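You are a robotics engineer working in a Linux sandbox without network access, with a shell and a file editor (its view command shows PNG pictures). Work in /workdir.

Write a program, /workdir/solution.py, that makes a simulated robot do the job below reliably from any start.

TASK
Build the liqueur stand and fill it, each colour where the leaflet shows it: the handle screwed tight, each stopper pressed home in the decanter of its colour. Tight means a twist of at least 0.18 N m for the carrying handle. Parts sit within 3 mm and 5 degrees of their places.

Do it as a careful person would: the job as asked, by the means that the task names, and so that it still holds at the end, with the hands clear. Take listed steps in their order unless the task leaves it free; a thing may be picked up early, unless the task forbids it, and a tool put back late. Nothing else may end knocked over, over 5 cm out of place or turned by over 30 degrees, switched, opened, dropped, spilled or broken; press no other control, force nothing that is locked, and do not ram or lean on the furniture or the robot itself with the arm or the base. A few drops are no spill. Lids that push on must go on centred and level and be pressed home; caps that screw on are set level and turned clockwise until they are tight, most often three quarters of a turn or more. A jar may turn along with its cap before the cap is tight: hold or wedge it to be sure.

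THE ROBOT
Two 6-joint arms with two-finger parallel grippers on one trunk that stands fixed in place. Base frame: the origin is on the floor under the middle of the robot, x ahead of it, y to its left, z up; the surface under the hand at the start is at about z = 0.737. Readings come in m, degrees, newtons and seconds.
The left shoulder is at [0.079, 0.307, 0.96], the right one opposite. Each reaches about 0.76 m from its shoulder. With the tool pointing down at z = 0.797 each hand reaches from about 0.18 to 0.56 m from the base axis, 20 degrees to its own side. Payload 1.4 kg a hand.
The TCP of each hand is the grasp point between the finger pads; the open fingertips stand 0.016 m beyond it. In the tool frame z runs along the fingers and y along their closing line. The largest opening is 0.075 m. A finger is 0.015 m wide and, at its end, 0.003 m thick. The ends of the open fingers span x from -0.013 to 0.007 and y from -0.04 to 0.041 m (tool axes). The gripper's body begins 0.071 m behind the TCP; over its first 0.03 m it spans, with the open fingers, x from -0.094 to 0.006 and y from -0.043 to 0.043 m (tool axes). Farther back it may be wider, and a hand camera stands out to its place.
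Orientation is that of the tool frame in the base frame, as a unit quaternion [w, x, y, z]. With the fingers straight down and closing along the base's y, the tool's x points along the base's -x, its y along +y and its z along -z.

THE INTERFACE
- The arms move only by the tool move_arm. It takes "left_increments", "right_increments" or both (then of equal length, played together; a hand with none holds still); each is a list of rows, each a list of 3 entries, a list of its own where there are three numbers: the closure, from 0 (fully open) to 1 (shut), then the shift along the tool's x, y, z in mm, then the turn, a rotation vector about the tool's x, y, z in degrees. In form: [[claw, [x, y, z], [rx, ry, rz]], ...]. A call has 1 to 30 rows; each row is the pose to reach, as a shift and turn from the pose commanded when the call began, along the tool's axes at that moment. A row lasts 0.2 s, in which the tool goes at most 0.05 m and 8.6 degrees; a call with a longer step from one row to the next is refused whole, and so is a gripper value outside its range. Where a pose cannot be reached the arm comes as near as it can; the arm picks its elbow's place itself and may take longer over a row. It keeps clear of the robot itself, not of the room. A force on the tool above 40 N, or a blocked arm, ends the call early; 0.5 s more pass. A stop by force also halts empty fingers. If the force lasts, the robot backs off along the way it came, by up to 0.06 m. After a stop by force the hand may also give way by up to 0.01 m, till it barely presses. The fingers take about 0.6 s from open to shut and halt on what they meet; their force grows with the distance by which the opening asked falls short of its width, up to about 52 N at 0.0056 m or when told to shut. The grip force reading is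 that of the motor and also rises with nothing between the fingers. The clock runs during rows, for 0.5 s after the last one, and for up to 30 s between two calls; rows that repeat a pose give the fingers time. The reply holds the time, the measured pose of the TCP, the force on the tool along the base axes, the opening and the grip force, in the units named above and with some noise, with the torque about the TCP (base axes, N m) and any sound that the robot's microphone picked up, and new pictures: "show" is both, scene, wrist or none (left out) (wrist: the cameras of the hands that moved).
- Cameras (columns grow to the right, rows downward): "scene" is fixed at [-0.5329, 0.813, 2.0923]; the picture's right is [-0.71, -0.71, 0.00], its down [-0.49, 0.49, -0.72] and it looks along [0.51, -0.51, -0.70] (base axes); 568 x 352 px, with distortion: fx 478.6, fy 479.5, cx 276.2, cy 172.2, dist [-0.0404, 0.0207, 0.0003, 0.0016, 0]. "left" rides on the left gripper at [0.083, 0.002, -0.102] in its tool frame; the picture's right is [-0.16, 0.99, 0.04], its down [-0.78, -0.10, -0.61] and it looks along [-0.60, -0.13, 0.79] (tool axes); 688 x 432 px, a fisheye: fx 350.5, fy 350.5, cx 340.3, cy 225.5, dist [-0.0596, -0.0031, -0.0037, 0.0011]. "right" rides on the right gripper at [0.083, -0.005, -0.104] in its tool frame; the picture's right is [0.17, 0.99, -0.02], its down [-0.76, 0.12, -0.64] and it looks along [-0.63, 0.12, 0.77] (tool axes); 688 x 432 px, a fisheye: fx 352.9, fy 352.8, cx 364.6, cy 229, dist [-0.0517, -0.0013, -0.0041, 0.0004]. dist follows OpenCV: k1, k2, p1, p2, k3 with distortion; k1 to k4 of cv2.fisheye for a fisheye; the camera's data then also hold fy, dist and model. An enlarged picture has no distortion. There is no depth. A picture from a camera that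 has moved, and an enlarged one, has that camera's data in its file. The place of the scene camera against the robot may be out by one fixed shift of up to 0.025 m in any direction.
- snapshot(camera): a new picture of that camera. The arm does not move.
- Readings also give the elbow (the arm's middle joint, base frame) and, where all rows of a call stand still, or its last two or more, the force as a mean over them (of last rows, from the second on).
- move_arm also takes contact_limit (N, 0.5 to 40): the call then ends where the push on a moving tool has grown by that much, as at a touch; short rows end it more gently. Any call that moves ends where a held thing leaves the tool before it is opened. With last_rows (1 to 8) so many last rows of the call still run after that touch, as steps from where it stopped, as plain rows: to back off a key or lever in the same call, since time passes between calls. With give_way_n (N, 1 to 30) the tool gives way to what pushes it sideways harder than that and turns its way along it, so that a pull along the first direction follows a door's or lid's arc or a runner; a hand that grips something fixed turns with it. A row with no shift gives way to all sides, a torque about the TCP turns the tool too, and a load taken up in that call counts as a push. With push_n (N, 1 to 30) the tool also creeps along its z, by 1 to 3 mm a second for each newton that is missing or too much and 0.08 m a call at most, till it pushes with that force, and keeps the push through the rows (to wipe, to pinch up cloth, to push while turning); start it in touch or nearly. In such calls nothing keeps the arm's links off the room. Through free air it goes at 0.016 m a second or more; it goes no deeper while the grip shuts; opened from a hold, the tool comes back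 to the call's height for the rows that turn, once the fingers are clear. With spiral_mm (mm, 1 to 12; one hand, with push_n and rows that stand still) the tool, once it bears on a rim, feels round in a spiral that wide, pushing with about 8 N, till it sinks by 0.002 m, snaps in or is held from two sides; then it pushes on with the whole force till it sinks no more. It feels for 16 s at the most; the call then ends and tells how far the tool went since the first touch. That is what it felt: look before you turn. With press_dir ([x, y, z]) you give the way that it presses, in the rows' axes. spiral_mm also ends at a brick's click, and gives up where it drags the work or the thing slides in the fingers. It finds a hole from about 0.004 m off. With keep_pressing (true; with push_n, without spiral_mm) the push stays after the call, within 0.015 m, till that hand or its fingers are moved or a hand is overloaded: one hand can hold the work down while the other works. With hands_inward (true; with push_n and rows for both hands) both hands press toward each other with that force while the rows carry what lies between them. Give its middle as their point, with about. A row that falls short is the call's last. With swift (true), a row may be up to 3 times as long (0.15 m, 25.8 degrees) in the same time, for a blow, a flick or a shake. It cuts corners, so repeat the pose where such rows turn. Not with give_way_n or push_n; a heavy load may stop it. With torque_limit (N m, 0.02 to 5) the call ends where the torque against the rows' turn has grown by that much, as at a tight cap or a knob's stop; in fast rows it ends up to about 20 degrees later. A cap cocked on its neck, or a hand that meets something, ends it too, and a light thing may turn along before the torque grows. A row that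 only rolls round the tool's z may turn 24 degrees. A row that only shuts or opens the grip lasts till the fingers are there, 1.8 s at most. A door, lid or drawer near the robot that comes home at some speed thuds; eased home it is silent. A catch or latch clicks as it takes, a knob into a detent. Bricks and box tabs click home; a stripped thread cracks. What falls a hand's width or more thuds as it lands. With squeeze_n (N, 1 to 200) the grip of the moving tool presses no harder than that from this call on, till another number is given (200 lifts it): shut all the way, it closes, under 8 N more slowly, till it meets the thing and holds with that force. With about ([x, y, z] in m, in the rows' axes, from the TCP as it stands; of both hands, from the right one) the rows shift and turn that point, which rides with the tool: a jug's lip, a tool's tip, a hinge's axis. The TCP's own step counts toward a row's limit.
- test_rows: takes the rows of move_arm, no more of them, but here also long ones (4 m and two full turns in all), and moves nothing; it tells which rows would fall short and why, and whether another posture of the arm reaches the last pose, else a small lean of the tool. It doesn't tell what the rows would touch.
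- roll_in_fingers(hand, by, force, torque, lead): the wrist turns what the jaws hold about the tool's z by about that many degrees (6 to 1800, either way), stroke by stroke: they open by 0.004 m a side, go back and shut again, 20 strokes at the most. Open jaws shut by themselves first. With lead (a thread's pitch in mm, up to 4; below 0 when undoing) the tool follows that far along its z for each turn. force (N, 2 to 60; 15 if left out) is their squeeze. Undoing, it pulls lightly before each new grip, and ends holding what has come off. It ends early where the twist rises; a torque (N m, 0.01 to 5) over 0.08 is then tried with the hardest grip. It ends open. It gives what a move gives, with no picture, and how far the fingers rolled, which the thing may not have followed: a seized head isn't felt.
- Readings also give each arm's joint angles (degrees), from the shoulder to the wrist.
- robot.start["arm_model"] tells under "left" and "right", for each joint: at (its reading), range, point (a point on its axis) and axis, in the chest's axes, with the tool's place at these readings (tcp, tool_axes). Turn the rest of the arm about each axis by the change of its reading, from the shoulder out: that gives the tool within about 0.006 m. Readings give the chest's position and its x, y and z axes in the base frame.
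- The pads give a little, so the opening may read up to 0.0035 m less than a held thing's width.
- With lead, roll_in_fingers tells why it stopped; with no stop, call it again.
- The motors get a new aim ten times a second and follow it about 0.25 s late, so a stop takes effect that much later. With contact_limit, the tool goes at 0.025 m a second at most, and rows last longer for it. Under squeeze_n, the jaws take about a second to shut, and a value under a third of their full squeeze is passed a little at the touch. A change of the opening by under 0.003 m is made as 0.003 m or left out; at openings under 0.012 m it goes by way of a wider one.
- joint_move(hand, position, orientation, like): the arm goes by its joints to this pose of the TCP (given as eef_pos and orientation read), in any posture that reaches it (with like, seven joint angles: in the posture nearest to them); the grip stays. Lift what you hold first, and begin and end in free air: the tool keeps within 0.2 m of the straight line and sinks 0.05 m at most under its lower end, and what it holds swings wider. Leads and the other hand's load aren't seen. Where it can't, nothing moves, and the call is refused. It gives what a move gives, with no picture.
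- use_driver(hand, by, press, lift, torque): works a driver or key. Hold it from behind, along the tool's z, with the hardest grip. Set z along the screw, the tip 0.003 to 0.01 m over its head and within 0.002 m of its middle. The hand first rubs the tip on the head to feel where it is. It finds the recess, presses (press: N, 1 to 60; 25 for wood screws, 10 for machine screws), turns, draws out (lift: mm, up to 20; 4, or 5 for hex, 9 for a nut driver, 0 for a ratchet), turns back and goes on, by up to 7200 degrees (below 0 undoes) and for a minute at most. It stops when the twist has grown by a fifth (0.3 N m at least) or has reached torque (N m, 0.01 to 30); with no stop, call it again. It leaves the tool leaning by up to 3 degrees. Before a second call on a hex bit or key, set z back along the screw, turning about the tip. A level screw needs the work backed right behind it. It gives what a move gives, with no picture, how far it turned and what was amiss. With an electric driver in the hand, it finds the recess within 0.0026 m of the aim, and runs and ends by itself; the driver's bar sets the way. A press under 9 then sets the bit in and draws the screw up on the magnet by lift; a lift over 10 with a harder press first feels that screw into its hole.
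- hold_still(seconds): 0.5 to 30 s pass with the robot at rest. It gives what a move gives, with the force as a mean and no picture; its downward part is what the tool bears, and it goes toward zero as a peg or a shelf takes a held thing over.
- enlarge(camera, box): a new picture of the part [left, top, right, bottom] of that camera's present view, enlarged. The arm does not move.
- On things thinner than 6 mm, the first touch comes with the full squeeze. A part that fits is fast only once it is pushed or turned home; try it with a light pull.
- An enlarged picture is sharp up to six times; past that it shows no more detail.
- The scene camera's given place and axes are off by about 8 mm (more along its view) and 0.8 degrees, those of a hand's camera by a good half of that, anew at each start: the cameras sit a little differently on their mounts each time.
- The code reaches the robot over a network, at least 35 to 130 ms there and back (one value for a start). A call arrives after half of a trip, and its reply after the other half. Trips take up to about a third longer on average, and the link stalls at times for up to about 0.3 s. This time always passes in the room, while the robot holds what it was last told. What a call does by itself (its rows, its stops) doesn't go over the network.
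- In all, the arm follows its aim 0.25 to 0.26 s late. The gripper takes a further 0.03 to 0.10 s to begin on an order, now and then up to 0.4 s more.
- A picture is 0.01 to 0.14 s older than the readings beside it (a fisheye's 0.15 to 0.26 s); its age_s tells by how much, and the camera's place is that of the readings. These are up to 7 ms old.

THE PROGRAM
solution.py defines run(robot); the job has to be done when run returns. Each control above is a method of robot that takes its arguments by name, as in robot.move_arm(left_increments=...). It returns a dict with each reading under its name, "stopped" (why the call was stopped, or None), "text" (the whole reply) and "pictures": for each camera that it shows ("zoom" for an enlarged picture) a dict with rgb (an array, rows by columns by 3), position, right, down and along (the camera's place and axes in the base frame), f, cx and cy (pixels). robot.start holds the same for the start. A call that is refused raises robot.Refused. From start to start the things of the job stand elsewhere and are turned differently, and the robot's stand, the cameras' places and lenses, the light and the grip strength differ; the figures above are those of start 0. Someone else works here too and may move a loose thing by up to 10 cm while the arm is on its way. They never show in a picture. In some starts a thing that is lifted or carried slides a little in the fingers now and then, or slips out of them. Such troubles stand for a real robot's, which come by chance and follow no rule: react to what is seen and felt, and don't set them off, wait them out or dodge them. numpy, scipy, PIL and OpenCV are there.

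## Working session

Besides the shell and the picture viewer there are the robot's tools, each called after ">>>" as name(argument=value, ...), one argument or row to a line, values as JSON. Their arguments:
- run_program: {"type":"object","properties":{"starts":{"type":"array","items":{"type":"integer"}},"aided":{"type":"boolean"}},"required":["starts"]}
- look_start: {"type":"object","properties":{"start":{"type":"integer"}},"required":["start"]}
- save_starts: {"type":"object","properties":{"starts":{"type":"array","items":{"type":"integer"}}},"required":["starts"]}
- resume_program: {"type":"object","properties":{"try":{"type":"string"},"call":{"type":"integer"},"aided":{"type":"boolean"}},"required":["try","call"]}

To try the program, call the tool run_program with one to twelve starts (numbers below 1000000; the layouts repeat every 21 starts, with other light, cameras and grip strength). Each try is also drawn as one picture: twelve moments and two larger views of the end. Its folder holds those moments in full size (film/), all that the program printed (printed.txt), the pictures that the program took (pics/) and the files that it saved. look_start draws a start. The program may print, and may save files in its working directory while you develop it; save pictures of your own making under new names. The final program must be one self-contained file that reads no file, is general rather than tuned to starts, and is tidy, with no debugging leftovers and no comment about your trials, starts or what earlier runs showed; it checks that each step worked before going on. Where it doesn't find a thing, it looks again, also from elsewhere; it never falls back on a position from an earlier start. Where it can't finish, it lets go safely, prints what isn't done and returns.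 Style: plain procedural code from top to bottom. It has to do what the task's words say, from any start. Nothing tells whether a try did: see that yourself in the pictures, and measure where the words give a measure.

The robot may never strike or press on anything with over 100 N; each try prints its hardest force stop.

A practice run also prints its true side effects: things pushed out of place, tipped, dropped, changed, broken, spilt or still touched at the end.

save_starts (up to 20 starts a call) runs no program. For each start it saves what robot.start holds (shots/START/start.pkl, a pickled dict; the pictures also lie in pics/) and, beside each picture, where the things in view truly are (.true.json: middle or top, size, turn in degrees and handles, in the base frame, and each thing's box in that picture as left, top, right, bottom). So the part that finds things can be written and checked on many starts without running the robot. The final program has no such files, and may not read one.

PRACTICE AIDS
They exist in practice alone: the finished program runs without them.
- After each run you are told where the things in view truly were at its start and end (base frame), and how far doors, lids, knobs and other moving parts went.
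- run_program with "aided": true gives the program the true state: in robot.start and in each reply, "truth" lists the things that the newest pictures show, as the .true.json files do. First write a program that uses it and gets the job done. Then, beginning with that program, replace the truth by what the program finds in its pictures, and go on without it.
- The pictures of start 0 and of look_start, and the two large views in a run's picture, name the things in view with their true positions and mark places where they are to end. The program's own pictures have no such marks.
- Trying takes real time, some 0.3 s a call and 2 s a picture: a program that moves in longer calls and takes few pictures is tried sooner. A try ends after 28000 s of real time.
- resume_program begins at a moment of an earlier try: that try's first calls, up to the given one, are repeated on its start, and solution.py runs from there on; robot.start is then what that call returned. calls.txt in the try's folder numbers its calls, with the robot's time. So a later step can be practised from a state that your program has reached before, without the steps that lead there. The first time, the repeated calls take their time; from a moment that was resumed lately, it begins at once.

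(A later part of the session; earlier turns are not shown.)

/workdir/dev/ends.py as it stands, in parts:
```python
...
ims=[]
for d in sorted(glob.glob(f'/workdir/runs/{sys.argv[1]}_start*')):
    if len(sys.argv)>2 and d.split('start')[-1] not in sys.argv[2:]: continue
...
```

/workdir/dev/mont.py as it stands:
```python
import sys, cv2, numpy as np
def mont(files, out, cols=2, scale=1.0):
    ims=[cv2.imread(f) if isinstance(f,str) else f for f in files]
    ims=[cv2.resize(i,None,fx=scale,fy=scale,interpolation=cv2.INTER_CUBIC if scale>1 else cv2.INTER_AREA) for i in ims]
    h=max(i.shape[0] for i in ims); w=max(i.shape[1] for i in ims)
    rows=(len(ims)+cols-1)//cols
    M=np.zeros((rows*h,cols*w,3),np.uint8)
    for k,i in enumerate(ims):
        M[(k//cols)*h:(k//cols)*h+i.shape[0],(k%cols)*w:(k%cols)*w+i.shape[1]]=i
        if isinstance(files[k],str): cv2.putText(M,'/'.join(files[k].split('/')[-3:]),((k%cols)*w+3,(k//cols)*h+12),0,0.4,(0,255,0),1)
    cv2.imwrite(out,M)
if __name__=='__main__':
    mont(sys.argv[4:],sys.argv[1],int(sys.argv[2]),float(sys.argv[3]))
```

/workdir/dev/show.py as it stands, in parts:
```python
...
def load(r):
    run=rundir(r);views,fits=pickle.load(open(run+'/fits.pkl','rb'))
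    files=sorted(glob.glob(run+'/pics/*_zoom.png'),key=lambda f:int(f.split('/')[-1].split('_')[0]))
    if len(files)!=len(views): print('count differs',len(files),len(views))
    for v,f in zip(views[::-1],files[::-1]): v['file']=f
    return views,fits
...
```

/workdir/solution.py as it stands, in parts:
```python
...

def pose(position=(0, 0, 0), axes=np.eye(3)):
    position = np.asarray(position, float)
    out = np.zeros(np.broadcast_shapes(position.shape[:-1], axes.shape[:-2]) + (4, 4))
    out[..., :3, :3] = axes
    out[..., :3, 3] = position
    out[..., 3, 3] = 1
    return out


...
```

View /workdir/v/a.png

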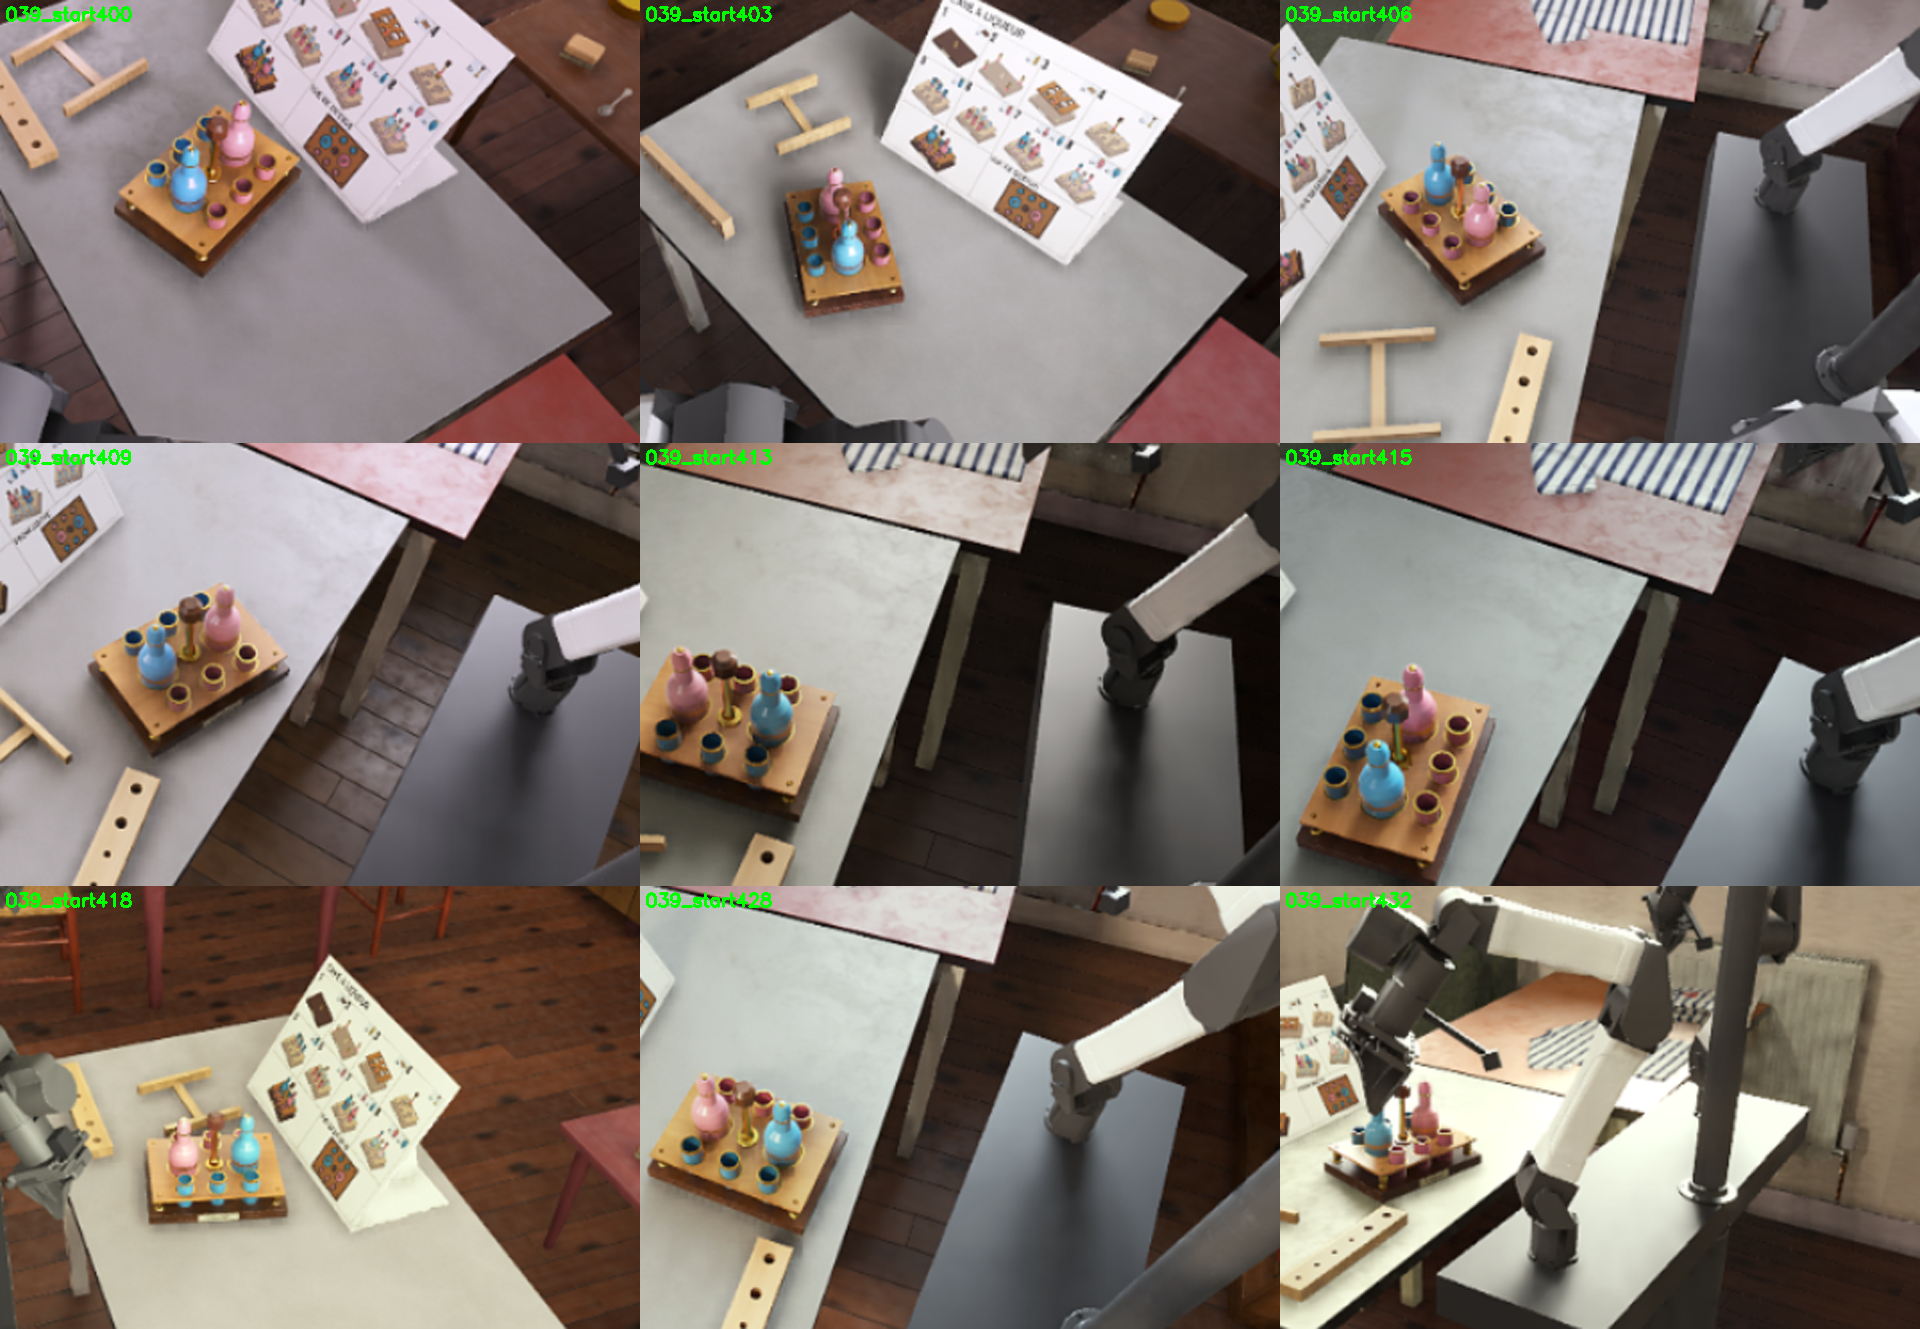

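```bash
cd /workdir; grep -n "def find_front" -A42 src/*.py | cut -d- -f3- | cut -c1-170; grep -n "BACK_ROW =\|FRONT_ROW =\|MIDDLE_ROW =" src/*.py; cd dev; python3 - <<'EOF'
import cv2,glob
from mont import mont
ims=[]
for s in (400,403):
    im=cv2.imread(f'/workdir/runs/039_start{s}/film.png')[600:]
    ims.append(im)
mont(ims,'/workdir/v/a.png',1,1.5)
EOF
```

```text
src/55_survey.py:190:def find_front(base):
    """Turn the base's frame so that its label is on the -y side."""
    votes = sum(label_votes(place_view(view), base) for view in world["views"])
    for side in (1, -1) * 3:
        if abs(votes) < 2:
            outward = side * base["T"][:3, 1]
            hand = hand_for(middle_of(base) + 0.3 * outward)
            view = go_and_see(hand, middle_of(base) + 0.08 * outward, 0.08, 0.3, outward + UP * 0.7) and look_at(hand, base)
            votes += label_votes(view, base) if view else 0
    base["T"] = base["T"] @ pose(axes=about(2, np.pi * (votes < 0)))
    return votes != 0


src/20_shapes.py:23:BACK_ROW = [(-58, 56), (0, 56), (58, 56)]
src/20_shapes.py:24:FRONT_ROW = [(-58, -56), (0, -56), (58, -56)]
src/20_shapes.py:25:MIDDLE_ROW = [(-55, 0), (55, 0)]
```

View /workdir/v/a.png

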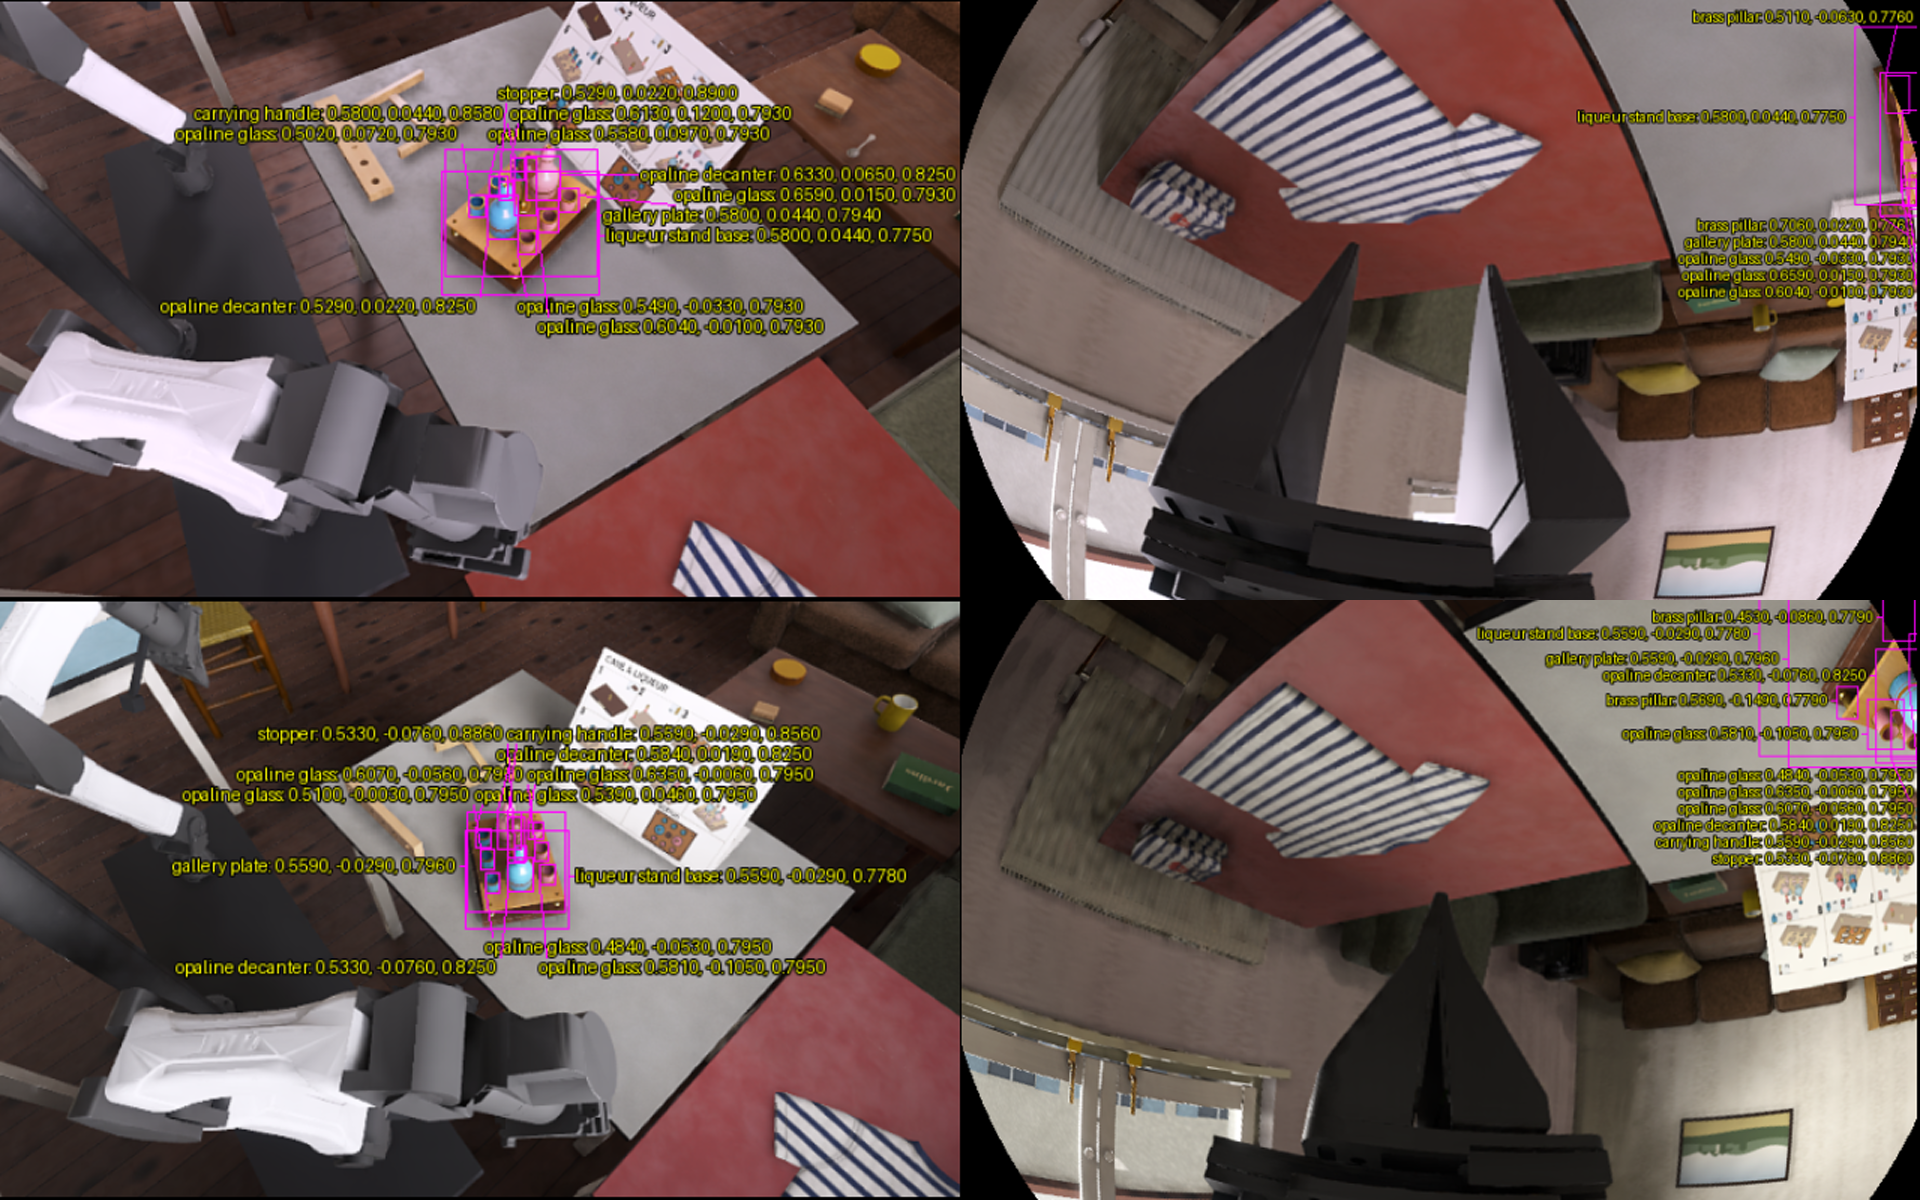

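```bash
cd /workdir; cmp solution.py final_039.py; sed -n '/^def read_plan\|^def plan_/,/^def find_front/p' src/55_survey.py | head -150; grep -n "^def " src/50_find.py src/55_survey.py
```

```text
def read_plan(hand, leaflet):
    """The colour that the leaflet's plan shows at each spot of the stand, or None."""
    spots = BACK_ROW + FRONT_ROW + MIDDLE_ROW
    view = look(hand, to_world(leaflet["T"], on_plan((0, 0))), 0.07)
    found = view and fit(view, leaflet, (0.3, 0.3, 3, 5, 5, 5), reaches=(20, 12, 7, 4, 2))
    if not matches(found, 0.3):
        return None
    rings = [ring_points(*spot, 0, 19 if spot in MIDDLE_ROW else 8, 3)[:, :2] for spot in spots]
    shares = np.array([[sample(has_tint(view, tint), project(view, to_world(found["X"], on_plan(ring)))).mean()
                        for tint in OPALINE] for ring in rings])
    blue = shares.argmax(1)
    if np.ptp(shares, axis=1).min() < 0.4 or blue[:6].sum() != 3 or blue[6:].sum() != 1:
        return None
    return {spot: OPALINE[i] for spot, i in zip(spots, blue)}


def discover_leaflet(view, middle, radius):
    """The leaflet counts as found once its plan is read. Its size is its own: the table gives its distance."""
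    for _, leaflet in guesses(view, "leaflet", middle, radius):
        found = fit(view, leaflet, (0.3, 0.3, 10, 20, 20, 15), reaches=(24, 16, 10, 6, 3, 2, 2))
        plan = matches(found) and not known("leaflet") and read_plan(view["hand"], dict(leaflet, T=found["T"]))
        if plan:
            sight = found["T"][:3, 3] - view["T"][:3, 3]
            T = shifted(found["T"], sight * (world["table"] - found["T"][2, 3]) / sight[2])
            world["things"].append(dict(leaflet, T=T, plan=plan))


def scan(hand, middle, radius):
    """Take a wide picture: forget the things that are gone from it and note the new ones."""
    view = look(hand, middle, radius)
    if not view:
        return
    note_bare_table(view)
    for thing in loose_things():
        near = length(middle_of(thing) - view["T"][:3, 3]) < 0.6
        if near and share_shown(view, thing) > 0.8 and not matches(resting_fit(view, thing, 4 * MM)):
            if not measure(hand, thing, 12 * MM, flip=True):
                forget(thing)
    if not known("leaflet"):
        discover_leaflet(view, middle, radius + 0.15)
    for sort in STOCK:
        if sort in PROFILE or (sort in SLAB and not known(sort)):
            discover(view, sort, middle, radius + 0.1)
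    if known("plate") and not known("rest"):
        T = known("plate")[0]["T"]
        world["things"].append({"kind": "rest", "T": pose([*T[:2, 3], world["table"]], about(2, yaw_of(T))), "rough": True})
    cells = world["cells"].reshape(-1, 3)
    sight = view["T"][:3, 3] - cells
    seen = (visible(view, cells) & visible(view, cells + UP * 0.06) & (length(sight) < 0.65) & (unit(sight)[:, 2] > 0.45)
            & (np.abs(cells - middle).max(1) < radius + 0.09))
    world["unseen"] *= np.where(seen, 0.15, 1).reshape(world["unseen"].shape)


def note_bare_table(view):
    """Count for each cell how often it has looked like bare table, less how often it has not."""
    cells = world["cells"].reshape(-1, 3)
    patch = cells[:, None] + plane_grid((-0.016, -0.016), (0.02, 0.02), 0.008, 0).reshape(-1, 3)
    colours = (sample(view["rgb"], project(view, to_local(view["T"], patch))) + 1.0) / arms[view["hand"]]["white"]
    light = colours.mean(2)
    plain = (np.ptp(colours.mean(1), axis=1) < 0.14 * light.mean(1)) & (light.min(1) > 0.55 * light.max(1))
    seen = visible(view, cells) & (unit(view["T"][:3, 3] - cells)[:, 2] > 0.4)
    world["bare"] += (seen * np.where(plain, 1, -1)).reshape(world["bare"].shape)


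def missing():
    return [sort for sort, (number, _) in STOCK.items() if len(known(sort)) < number]


def hand_for(point):
    """The nearer hand; near the middle, either."""
    y = point[1] + world["chance"].uniform(-0.06, 0.06)
    return min(SIDE, key=lambda hand: length(tool_pose(hand)[:3, 3] - point) * 0.3 - y * SIDE[hand])


def take_stock(needed):
    """Search the table until all things are known, or at least the needed sorts."""
    for attempt in range(30):
        promise = cv2.GaussianBlur(world["unseen"], (0, 0), 3, borderType=cv2.BORDER_CONSTANT)
        if not missing() or (promise.max() < 0.1 and not set(missing()) & set(needed)):
            break
        point = world["cells"][np.unravel_index(promise.argmax(), promise.shape)]
        hand = hand_for(point)
        arms[hand]["opening"] = WIDEST
        if go_and_see(hand, point, 0.15, 0.4, unit(UP + world["chance"].normal(size=3) * min(0.05 * attempt, 0.6))):
            scan(hand, point, 0.25)
        world["unseen"] *= 1 - 0.5 * nearness(point, 0.15)
    return not set(missing()) & set(needed)


def label_votes(view, base):
    """+1 if a picture shows that the label is on the base's -y side, -1 if on its +y side, else 0."""
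    for side in (-1, 1):
        x, z = np.meshgrid(np.arange(-78, 79, 4), (7, 12, 17))
        points = to_world(base["T"], sized(np.stack([x, side * SLAB["base"][1] + 0 * x, z], axis=-1).reshape(-1, 3)))
        shown = visible(view, points) & (side * unit(view["T"][:3, 3] - points) @ base["T"][:3, 1] > 0.25)
        light = sample(view["rgb"], project(view, to_local(view["T"], points)))[:, 1] + 5.0
        label, flanks = light[shown & (np.abs(x.ravel()) < 32)], light[shown & (np.abs(x.ravel()) > 40)]
        if min(len(label), len(flanks)) > 24:
            ratio = np.median(label) / np.median(flanks)
            return -side if ratio > 1.7 else side if 0.8 < ratio < 1.25 else 0
    return 0


def find_front(base):
src/50_find.py:14:def sort_of(thing):
src/50_find.py:18:def has_tint(view, tint):
src/50_find.py:27:def probes(kind):
src/50_find.py:37:def silhouette(view, thing):
src/50_find.py:45:def tint_of(view, thing):
src/50_find.py:51:def unexplained(view, tints):
src/50_find.py:63:def ground(points):
src/50_find.py:74:def resting_poses(kind, lying, count):
src/50_find.py:84:def templates(kind):
src/50_find.py:94:def outline_support(view, kind, places, axes, count, shrink):
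src/50_find.py:108:def likely_poses(view, kind, lying, mask, middle, radius):
src/50_find.py:145:def level_axes(thing):
src/50_find.py:150:def best_fit(view, thing, spread, doubt, axes=np.eye(3), flip=False, shifts=None):
src/50_find.py:170:def resting_fit(view, thing, doubt, flip=False):
src/50_find.py:178:def slab_fit(view, part, doubt):
src/50_find.py:191:def guesses(view, sort, middle, radius):
src/55_survey.py:3:def known(sort):
src/55_survey.py:7:def is_known(thing):
src/55_survey.py:11:def loose_things():
src/55_survey.py:15:def nearness(point, reach):
src/55_survey.py:19:def forget(thing):
src/55_survey.py:25:def matches(found, least=GOOD_MATCH):
src/55_survey.py:29:def visible(view, points, skip=None):
src/55_survey.py:34:def share_shown(view, thing):
src/55_survey.py:39:def measure(hand, thing, doubt, view=None, flip=False):
src/55_survey.py:50:def is_over_table(thing):
src/55_survey.py:57:def stands_out(view, thing):
src/55_survey.py:63:def discover(view, sort, middle, radius):
src/55_survey.py:87:def read_plan(hand, leaflet):
src/55_survey.py:103:def discover_leaflet(view, middle, radius):
src/55_survey.py:114:def scan(hand, middle, radius):
src/55_survey.py:140:def note_bare_table(view):
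src/55_survey.py:151:def missing():
src/55_survey.py:155:def hand_for(point):
src/55_survey.py:161:def take_stock(needed):
src/55_survey.py:176:def label_votes(view, base):
src/55_survey.py:190:def find_front(base):
```

```bash
cd /workdir/dev; cat > plans.py <<'EOF'
"""For each try: the program's close picture of the plan, and the end picture of the stand with the true front marked."""
import sys,glob,cv2,json,numpy as np
from mont import mont
ims=[]
for d in sorted(glob.glob(f'/workdir/runs/{sys.argv[1]}_start*')):
    if len(sys.argv)>2 and d.split('start')[-1] not in sys.argv[2:]: continue
    best=(-1,None,None)
    for f in sorted(glob.glob(d+'/pics/*_zoom.png'))[:110]:
        j=json.load(open(f[:-3]+'json'))
        im=cv2.imread(f); s=cv2.resize(im,(60,60),interpolation=cv2.INTER_AREA); hsv=cv2.cvtColor(s,cv2.COLOR_BGR2HSV).astype(float)
        c=hsv[20:40,20:40]; ring=np.ones((60,60),bool); ring[4:56,4:56]=False
        blue=((c[...,0]>85)&(c[...,0]<115)&(c[...,1]>70)).mean(); wood=((c[...,0]<22)&(c[...,1]>80)).mean()
        white=((hsv[...,1]<60)&(hsv[...,2]>120))[ring].mean()
        sc=min(blue,.06)*min(wood,.4)*white*min(j['f'],1500)
        if sc>best[0]: best=(sc,im,j)
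    im,j=best[1:]
    ang=np.degrees(np.arctan2(j['right'][2],-j['down'][2]))
    im=cv2.resize(im,(400,int(400*im.shape[0]/im.shape[1])))
    im=cv2.warpAffine(im,cv2.getRotationMatrix2D((200,im.shape[0]/2),ang,1),(400,400))
    cv2.putText(im,d.split('/')[-1],(5,20),0,.6,(0,160,0),2); ims.append(im)
mont(ims,'/workdir/v/a.png',5,0.8)
EOF
python3 plans.py 039
```

```text
(no output)
```

View /workdir/v/a.png

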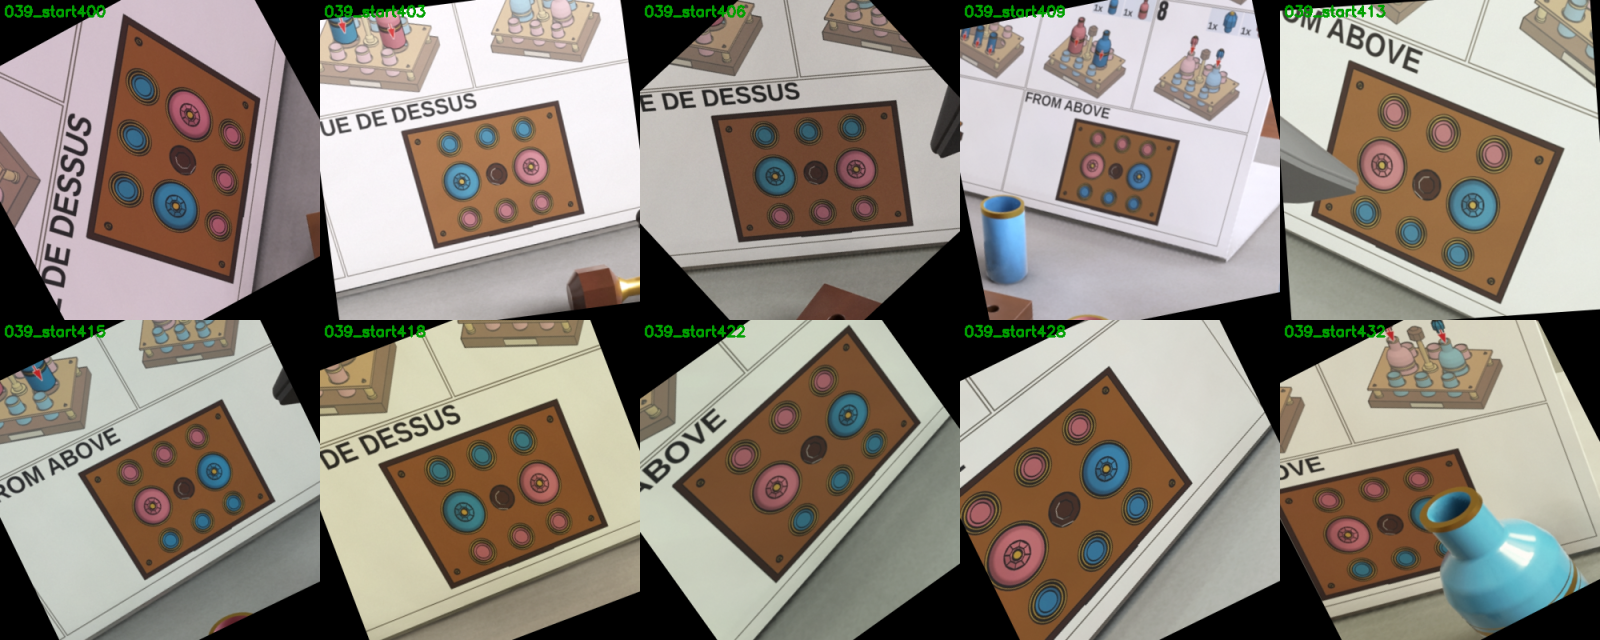

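```bash
cd /workdir/dev; python3 - <<'EOF'
import cv2,glob
from mont import mont
ims=[]
for s,box in ((418,(280,90,500,250)),(409,(220,30,440,230)),(406,(225,60,445,220)),(403,(290,35,550,225))):
    f=sorted(glob.glob(f'/workdir/runs/039_start{s}/film/*.png'))[-1]
    im=cv2.imread(f)[box[1]:box[3],box[0]:box[2]]
    im=cv2.resize(im,(760,int(760*im.shape[0]/im.shape[1])),interpolation=cv2.INTER_CUBIC)[:600]
    cv2.putText(im,str(s),(5,24),0,.9,(0,255,0),2); ims.append(im)
mont(ims,'/workdir/v/a.png',2,1.0)
EOF
grep -n "def on_plan" -B3 -A12 ../src/20_shapes.py; grep -n "^OPALINE\|^TINTS" -A4 ../src/*.py | head -20
```

```text
210-    return [line_points(a * [1, side, 1], b * [1, side, 1], step) for a, b in zip(chain, chain[1:]) for side in (1, -1)]
211-
212-
213:def on_plan(spots):
214-    """Where spots of the stand are drawn, in the leaflet's frame."""
215-    return to_world(PLAN, np.asarray(spots, float) @ np.eye(2, 3) * PLAN_SCALE)
216-
217-
218-def leaflet_outline(step):
219-    plan = on_plan(np.array([(-1, -1), (1, -1), (1, 1), (-1, 1)]) * SLAB["base"][:2])
220-    return [line_points(a, b, gap) for corners, gap in ((to_world(SHEET, SHEET_CORNERS), 3 * step), (plan, 0.7 * step))
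221-            for a, b in zip(corners, np.roll(corners, 1, axis=0))]
222-
223-
224-def outline(kind, eye, step, pixel=0.0):
225-    """Points and directions along the edges that a thing shows to an eye, in its own frame."""
../src/50_find.py:4:TINTS = {"pink": (348, 24, 0.17), "blue": (200, 30, 0.2), "brass": (46, 15, 0.38), "wood": (36, 20, 0.2)}
../src/50_find.py:5:OPALINE = ("pink", "blue")
../src/50_find.py-6-# What is looked for, large things first: how many there are, and their tints.
../src/50_find.py-7-STOCK = {"leaflet": (1, ("wood",)), "plate": (1, ("wood",)), "rack": (1, ("wood",)), "decanter": (2, OPALINE),
../src/50_find.py-8-         "glass": (6, OPALINE), "handle": (1, ("brass",)), "stopper": (2, OPALINE), "pillar": (4, ("brass",))}
../src/50_find.py-9-GOOD_MATCH = 0.5
```

View /workdir/v/a.png

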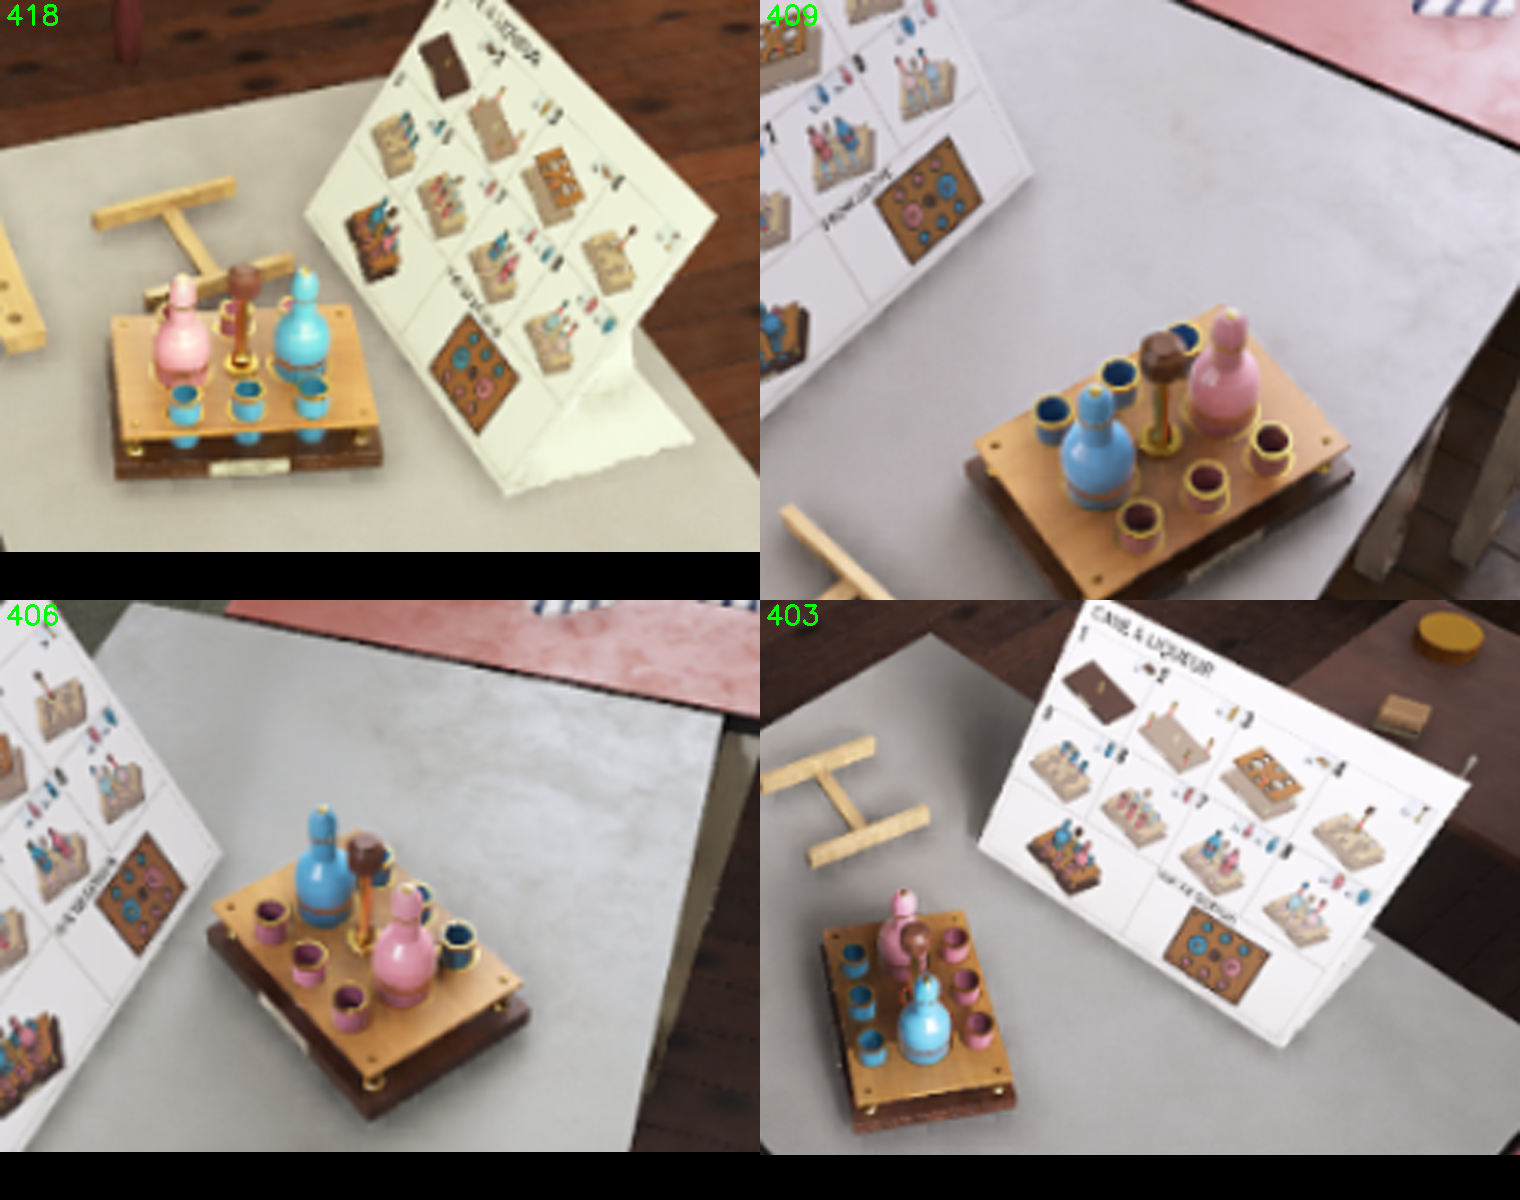

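```bash
cd /workdir; grep -n "def spins_of" -A6 src/*.py | cut -c1-200; grep -n "hole(plate\|hole(base" src_033/90_run.py src_038/90_run.py | cut -c1-200; for r in runs/0*_start*/; do n=${r#runs/}; echo "${n%%_*} $(grep -h "plan\[" $r/solution.py 2>/dev/null | head -1 | cut -c1-130)"; done | uniq | head -50; cd dev; python3 - <<'EOF'
import cv2,glob,json,numpy as np
from mont import mont
ims=[]
for s,c,yaw in ((418,(0.553,-0.093,0.755),-8),(413,(0.552,-0.147,0.76),-2),(400,(0.58,0.045,0.752),-156)):
  a=np.radians(yaw); ey=np.array([-np.sin(a),np.cos(a),0])
  for side in (-1,1):
    p=np.array(c)+side*0.087*ey; best=(-1,)
    for f in sorted(glob.glob(f'/workdir/runs/039_start{s}/pics/*_zoom.json'))[:75]:
        j=json.load(open(f)); d=p-j['position']; z=d@j['along']
        if z<0.05: continue
        u,v=j['cx']+j['f']*(d@j['right'])/z, j['cy']+j['f']*(d@j['down'])/z
        sc=-side*d@ey/np.linalg.norm(d)
        if sc>best[0]:
            im=cv2.imread(f[:-4]+'png')
            if 60<u<im.shape[1]-60 and 60<v<im.shape[0]-60: best=(sc,im,u,v)
    im=best[1]; cv2.circle(im,(int(best[2]),int(best[3])),60,(0,255,0),1); cv2.putText(im,f'{s} side {side} {best[0]:.2f}',(5,30),0,1,(0,255,0),2); ims.append(im)
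mont(ims[0::2]+ims[1::2],'/workdir/v/a.png',3,0.6)
EOF
```

```text
src/60_grips.py:83:def spins_of(kind, step=10):
src/60_grips.py-84-    """The turns about its own axis that leave a thing as it is."""
src/60_grips.py-85-    return pose(axes=about(2, np.arange(0, 360, 180 if kind == "plate" else step) * DEG))
src/60_grips.py-86-
src/60_grips.py-87-
src/60_grips.py-88-def way_out(tool):
src/60_grips.py-89-    """The steepest way along which open fingers leave a thing without sweeping through it."""
src_033/90_run.py:34:        plate = bring("plate", hole(base, (0, 0), 49.5, 66.8))
src_033/90_run.py:50:    if not fill("pillar", [hole(base, corner, 10.3, 22.3) for corner in CORNERS]):
src_033/90_run.py:58:    if not fasten_handle(hole(plate, (0, 0), 8.5, 17.3, proud=2)):
src_033/90_run.py:62:        if not fill(kind, [hole(plate, spot, -27.2, 5, plan[spot]) for spot in row]):
src_038/90_run.py:34:        plate = bring("plate", hole(base, (0, 0), 49.5, 66.8))
src_038/90_run.py:50:    if not fill("pillar", [hole(base, corner, 10.3, 22.3) for corner in CORNERS]):
src_038/90_run.py:58:    if not fasten_handle(hole(plate, (0, 0), 8.5, 17.3, proud=2)):
src_038/90_run.py:62:        if not fill(kind, [hole(plate, spot, -27.2, 5, plan[spot]) for spot in row]):
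003 
004 
005 
007 
008 
009 
010 
011 
012 
013 
014 
015         if not bring('glass',plan[s],hole(plate,s,-27.2,5)): return print('glass failed')
016         if not bring('glass',plan[s],hole(plate,s,-27.2,5)): return print('glass failed')
017 
018 
019 
020 
021 
022 
023         if not bring("glass", plan[spot], hole(plate, spot, -27.2, 5)):
024         if not bring("glass", plan[spot], hole(plate, spot, -27.2, 5)):
025         places = easiest_order(kind, [hole(plate, spot, -27.2, 5, plan[spot]) for spot in row])
026         places = easiest_order(kind, [hole(plate, spot, -27.2, 5, plan[spot]) for spot in row])
027         places = easiest_order(kind, [hole(plate, spot, -27.2, 5, plan[spot]) for spot in row])
028         places = easiest_order(kind, [hole(plate, spot, -27.2, 5, plan[spot]) for spot in row])
029         places = easiest_order(kind, [hole(plate, spot, -27.2, 5, plan[spot]) for spot in row])
030         places = easiest_order(kind, [hole(plate, spot, -27.2, 5, plan[spot]) for spot in row])
031         if not fill(kind, [hole(plate, spot, -27.2, 5, plan[spot]) for spot in row]):
032         if not fill(kind, [hole(plate, spot, -27.2, 5, plan[spot]) for spot in row]):
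033         if not fill(kind, [hole(plate, spot, -27.2, 5, plan[spot]) for spot in row]):
034         if not fill(kind, [hole(plate, spot, -27.2, 5, plan[spot]) for spot in row]):
035         if not fill(kind, [hole(plate, spot, -27.2, 5, plan[spot]) for spot in row]):
036         if not fill(kind, [hole(plate, spot, -27.2, 5, plan[spot]) for spot in row]):
037         if not fill(kind, [hole(plate, spot, -27.2, 5, plan[spot]) for spot in row]):
038         if not fill(kind, [hole(plate, spot, -27.2, 5, plan[spot]) for spot in row]):
039         if not fill(kind, [hole(plate, spot, -27.2, 5, plan[spot]) for spot in row]):
040 
041 
042 
```

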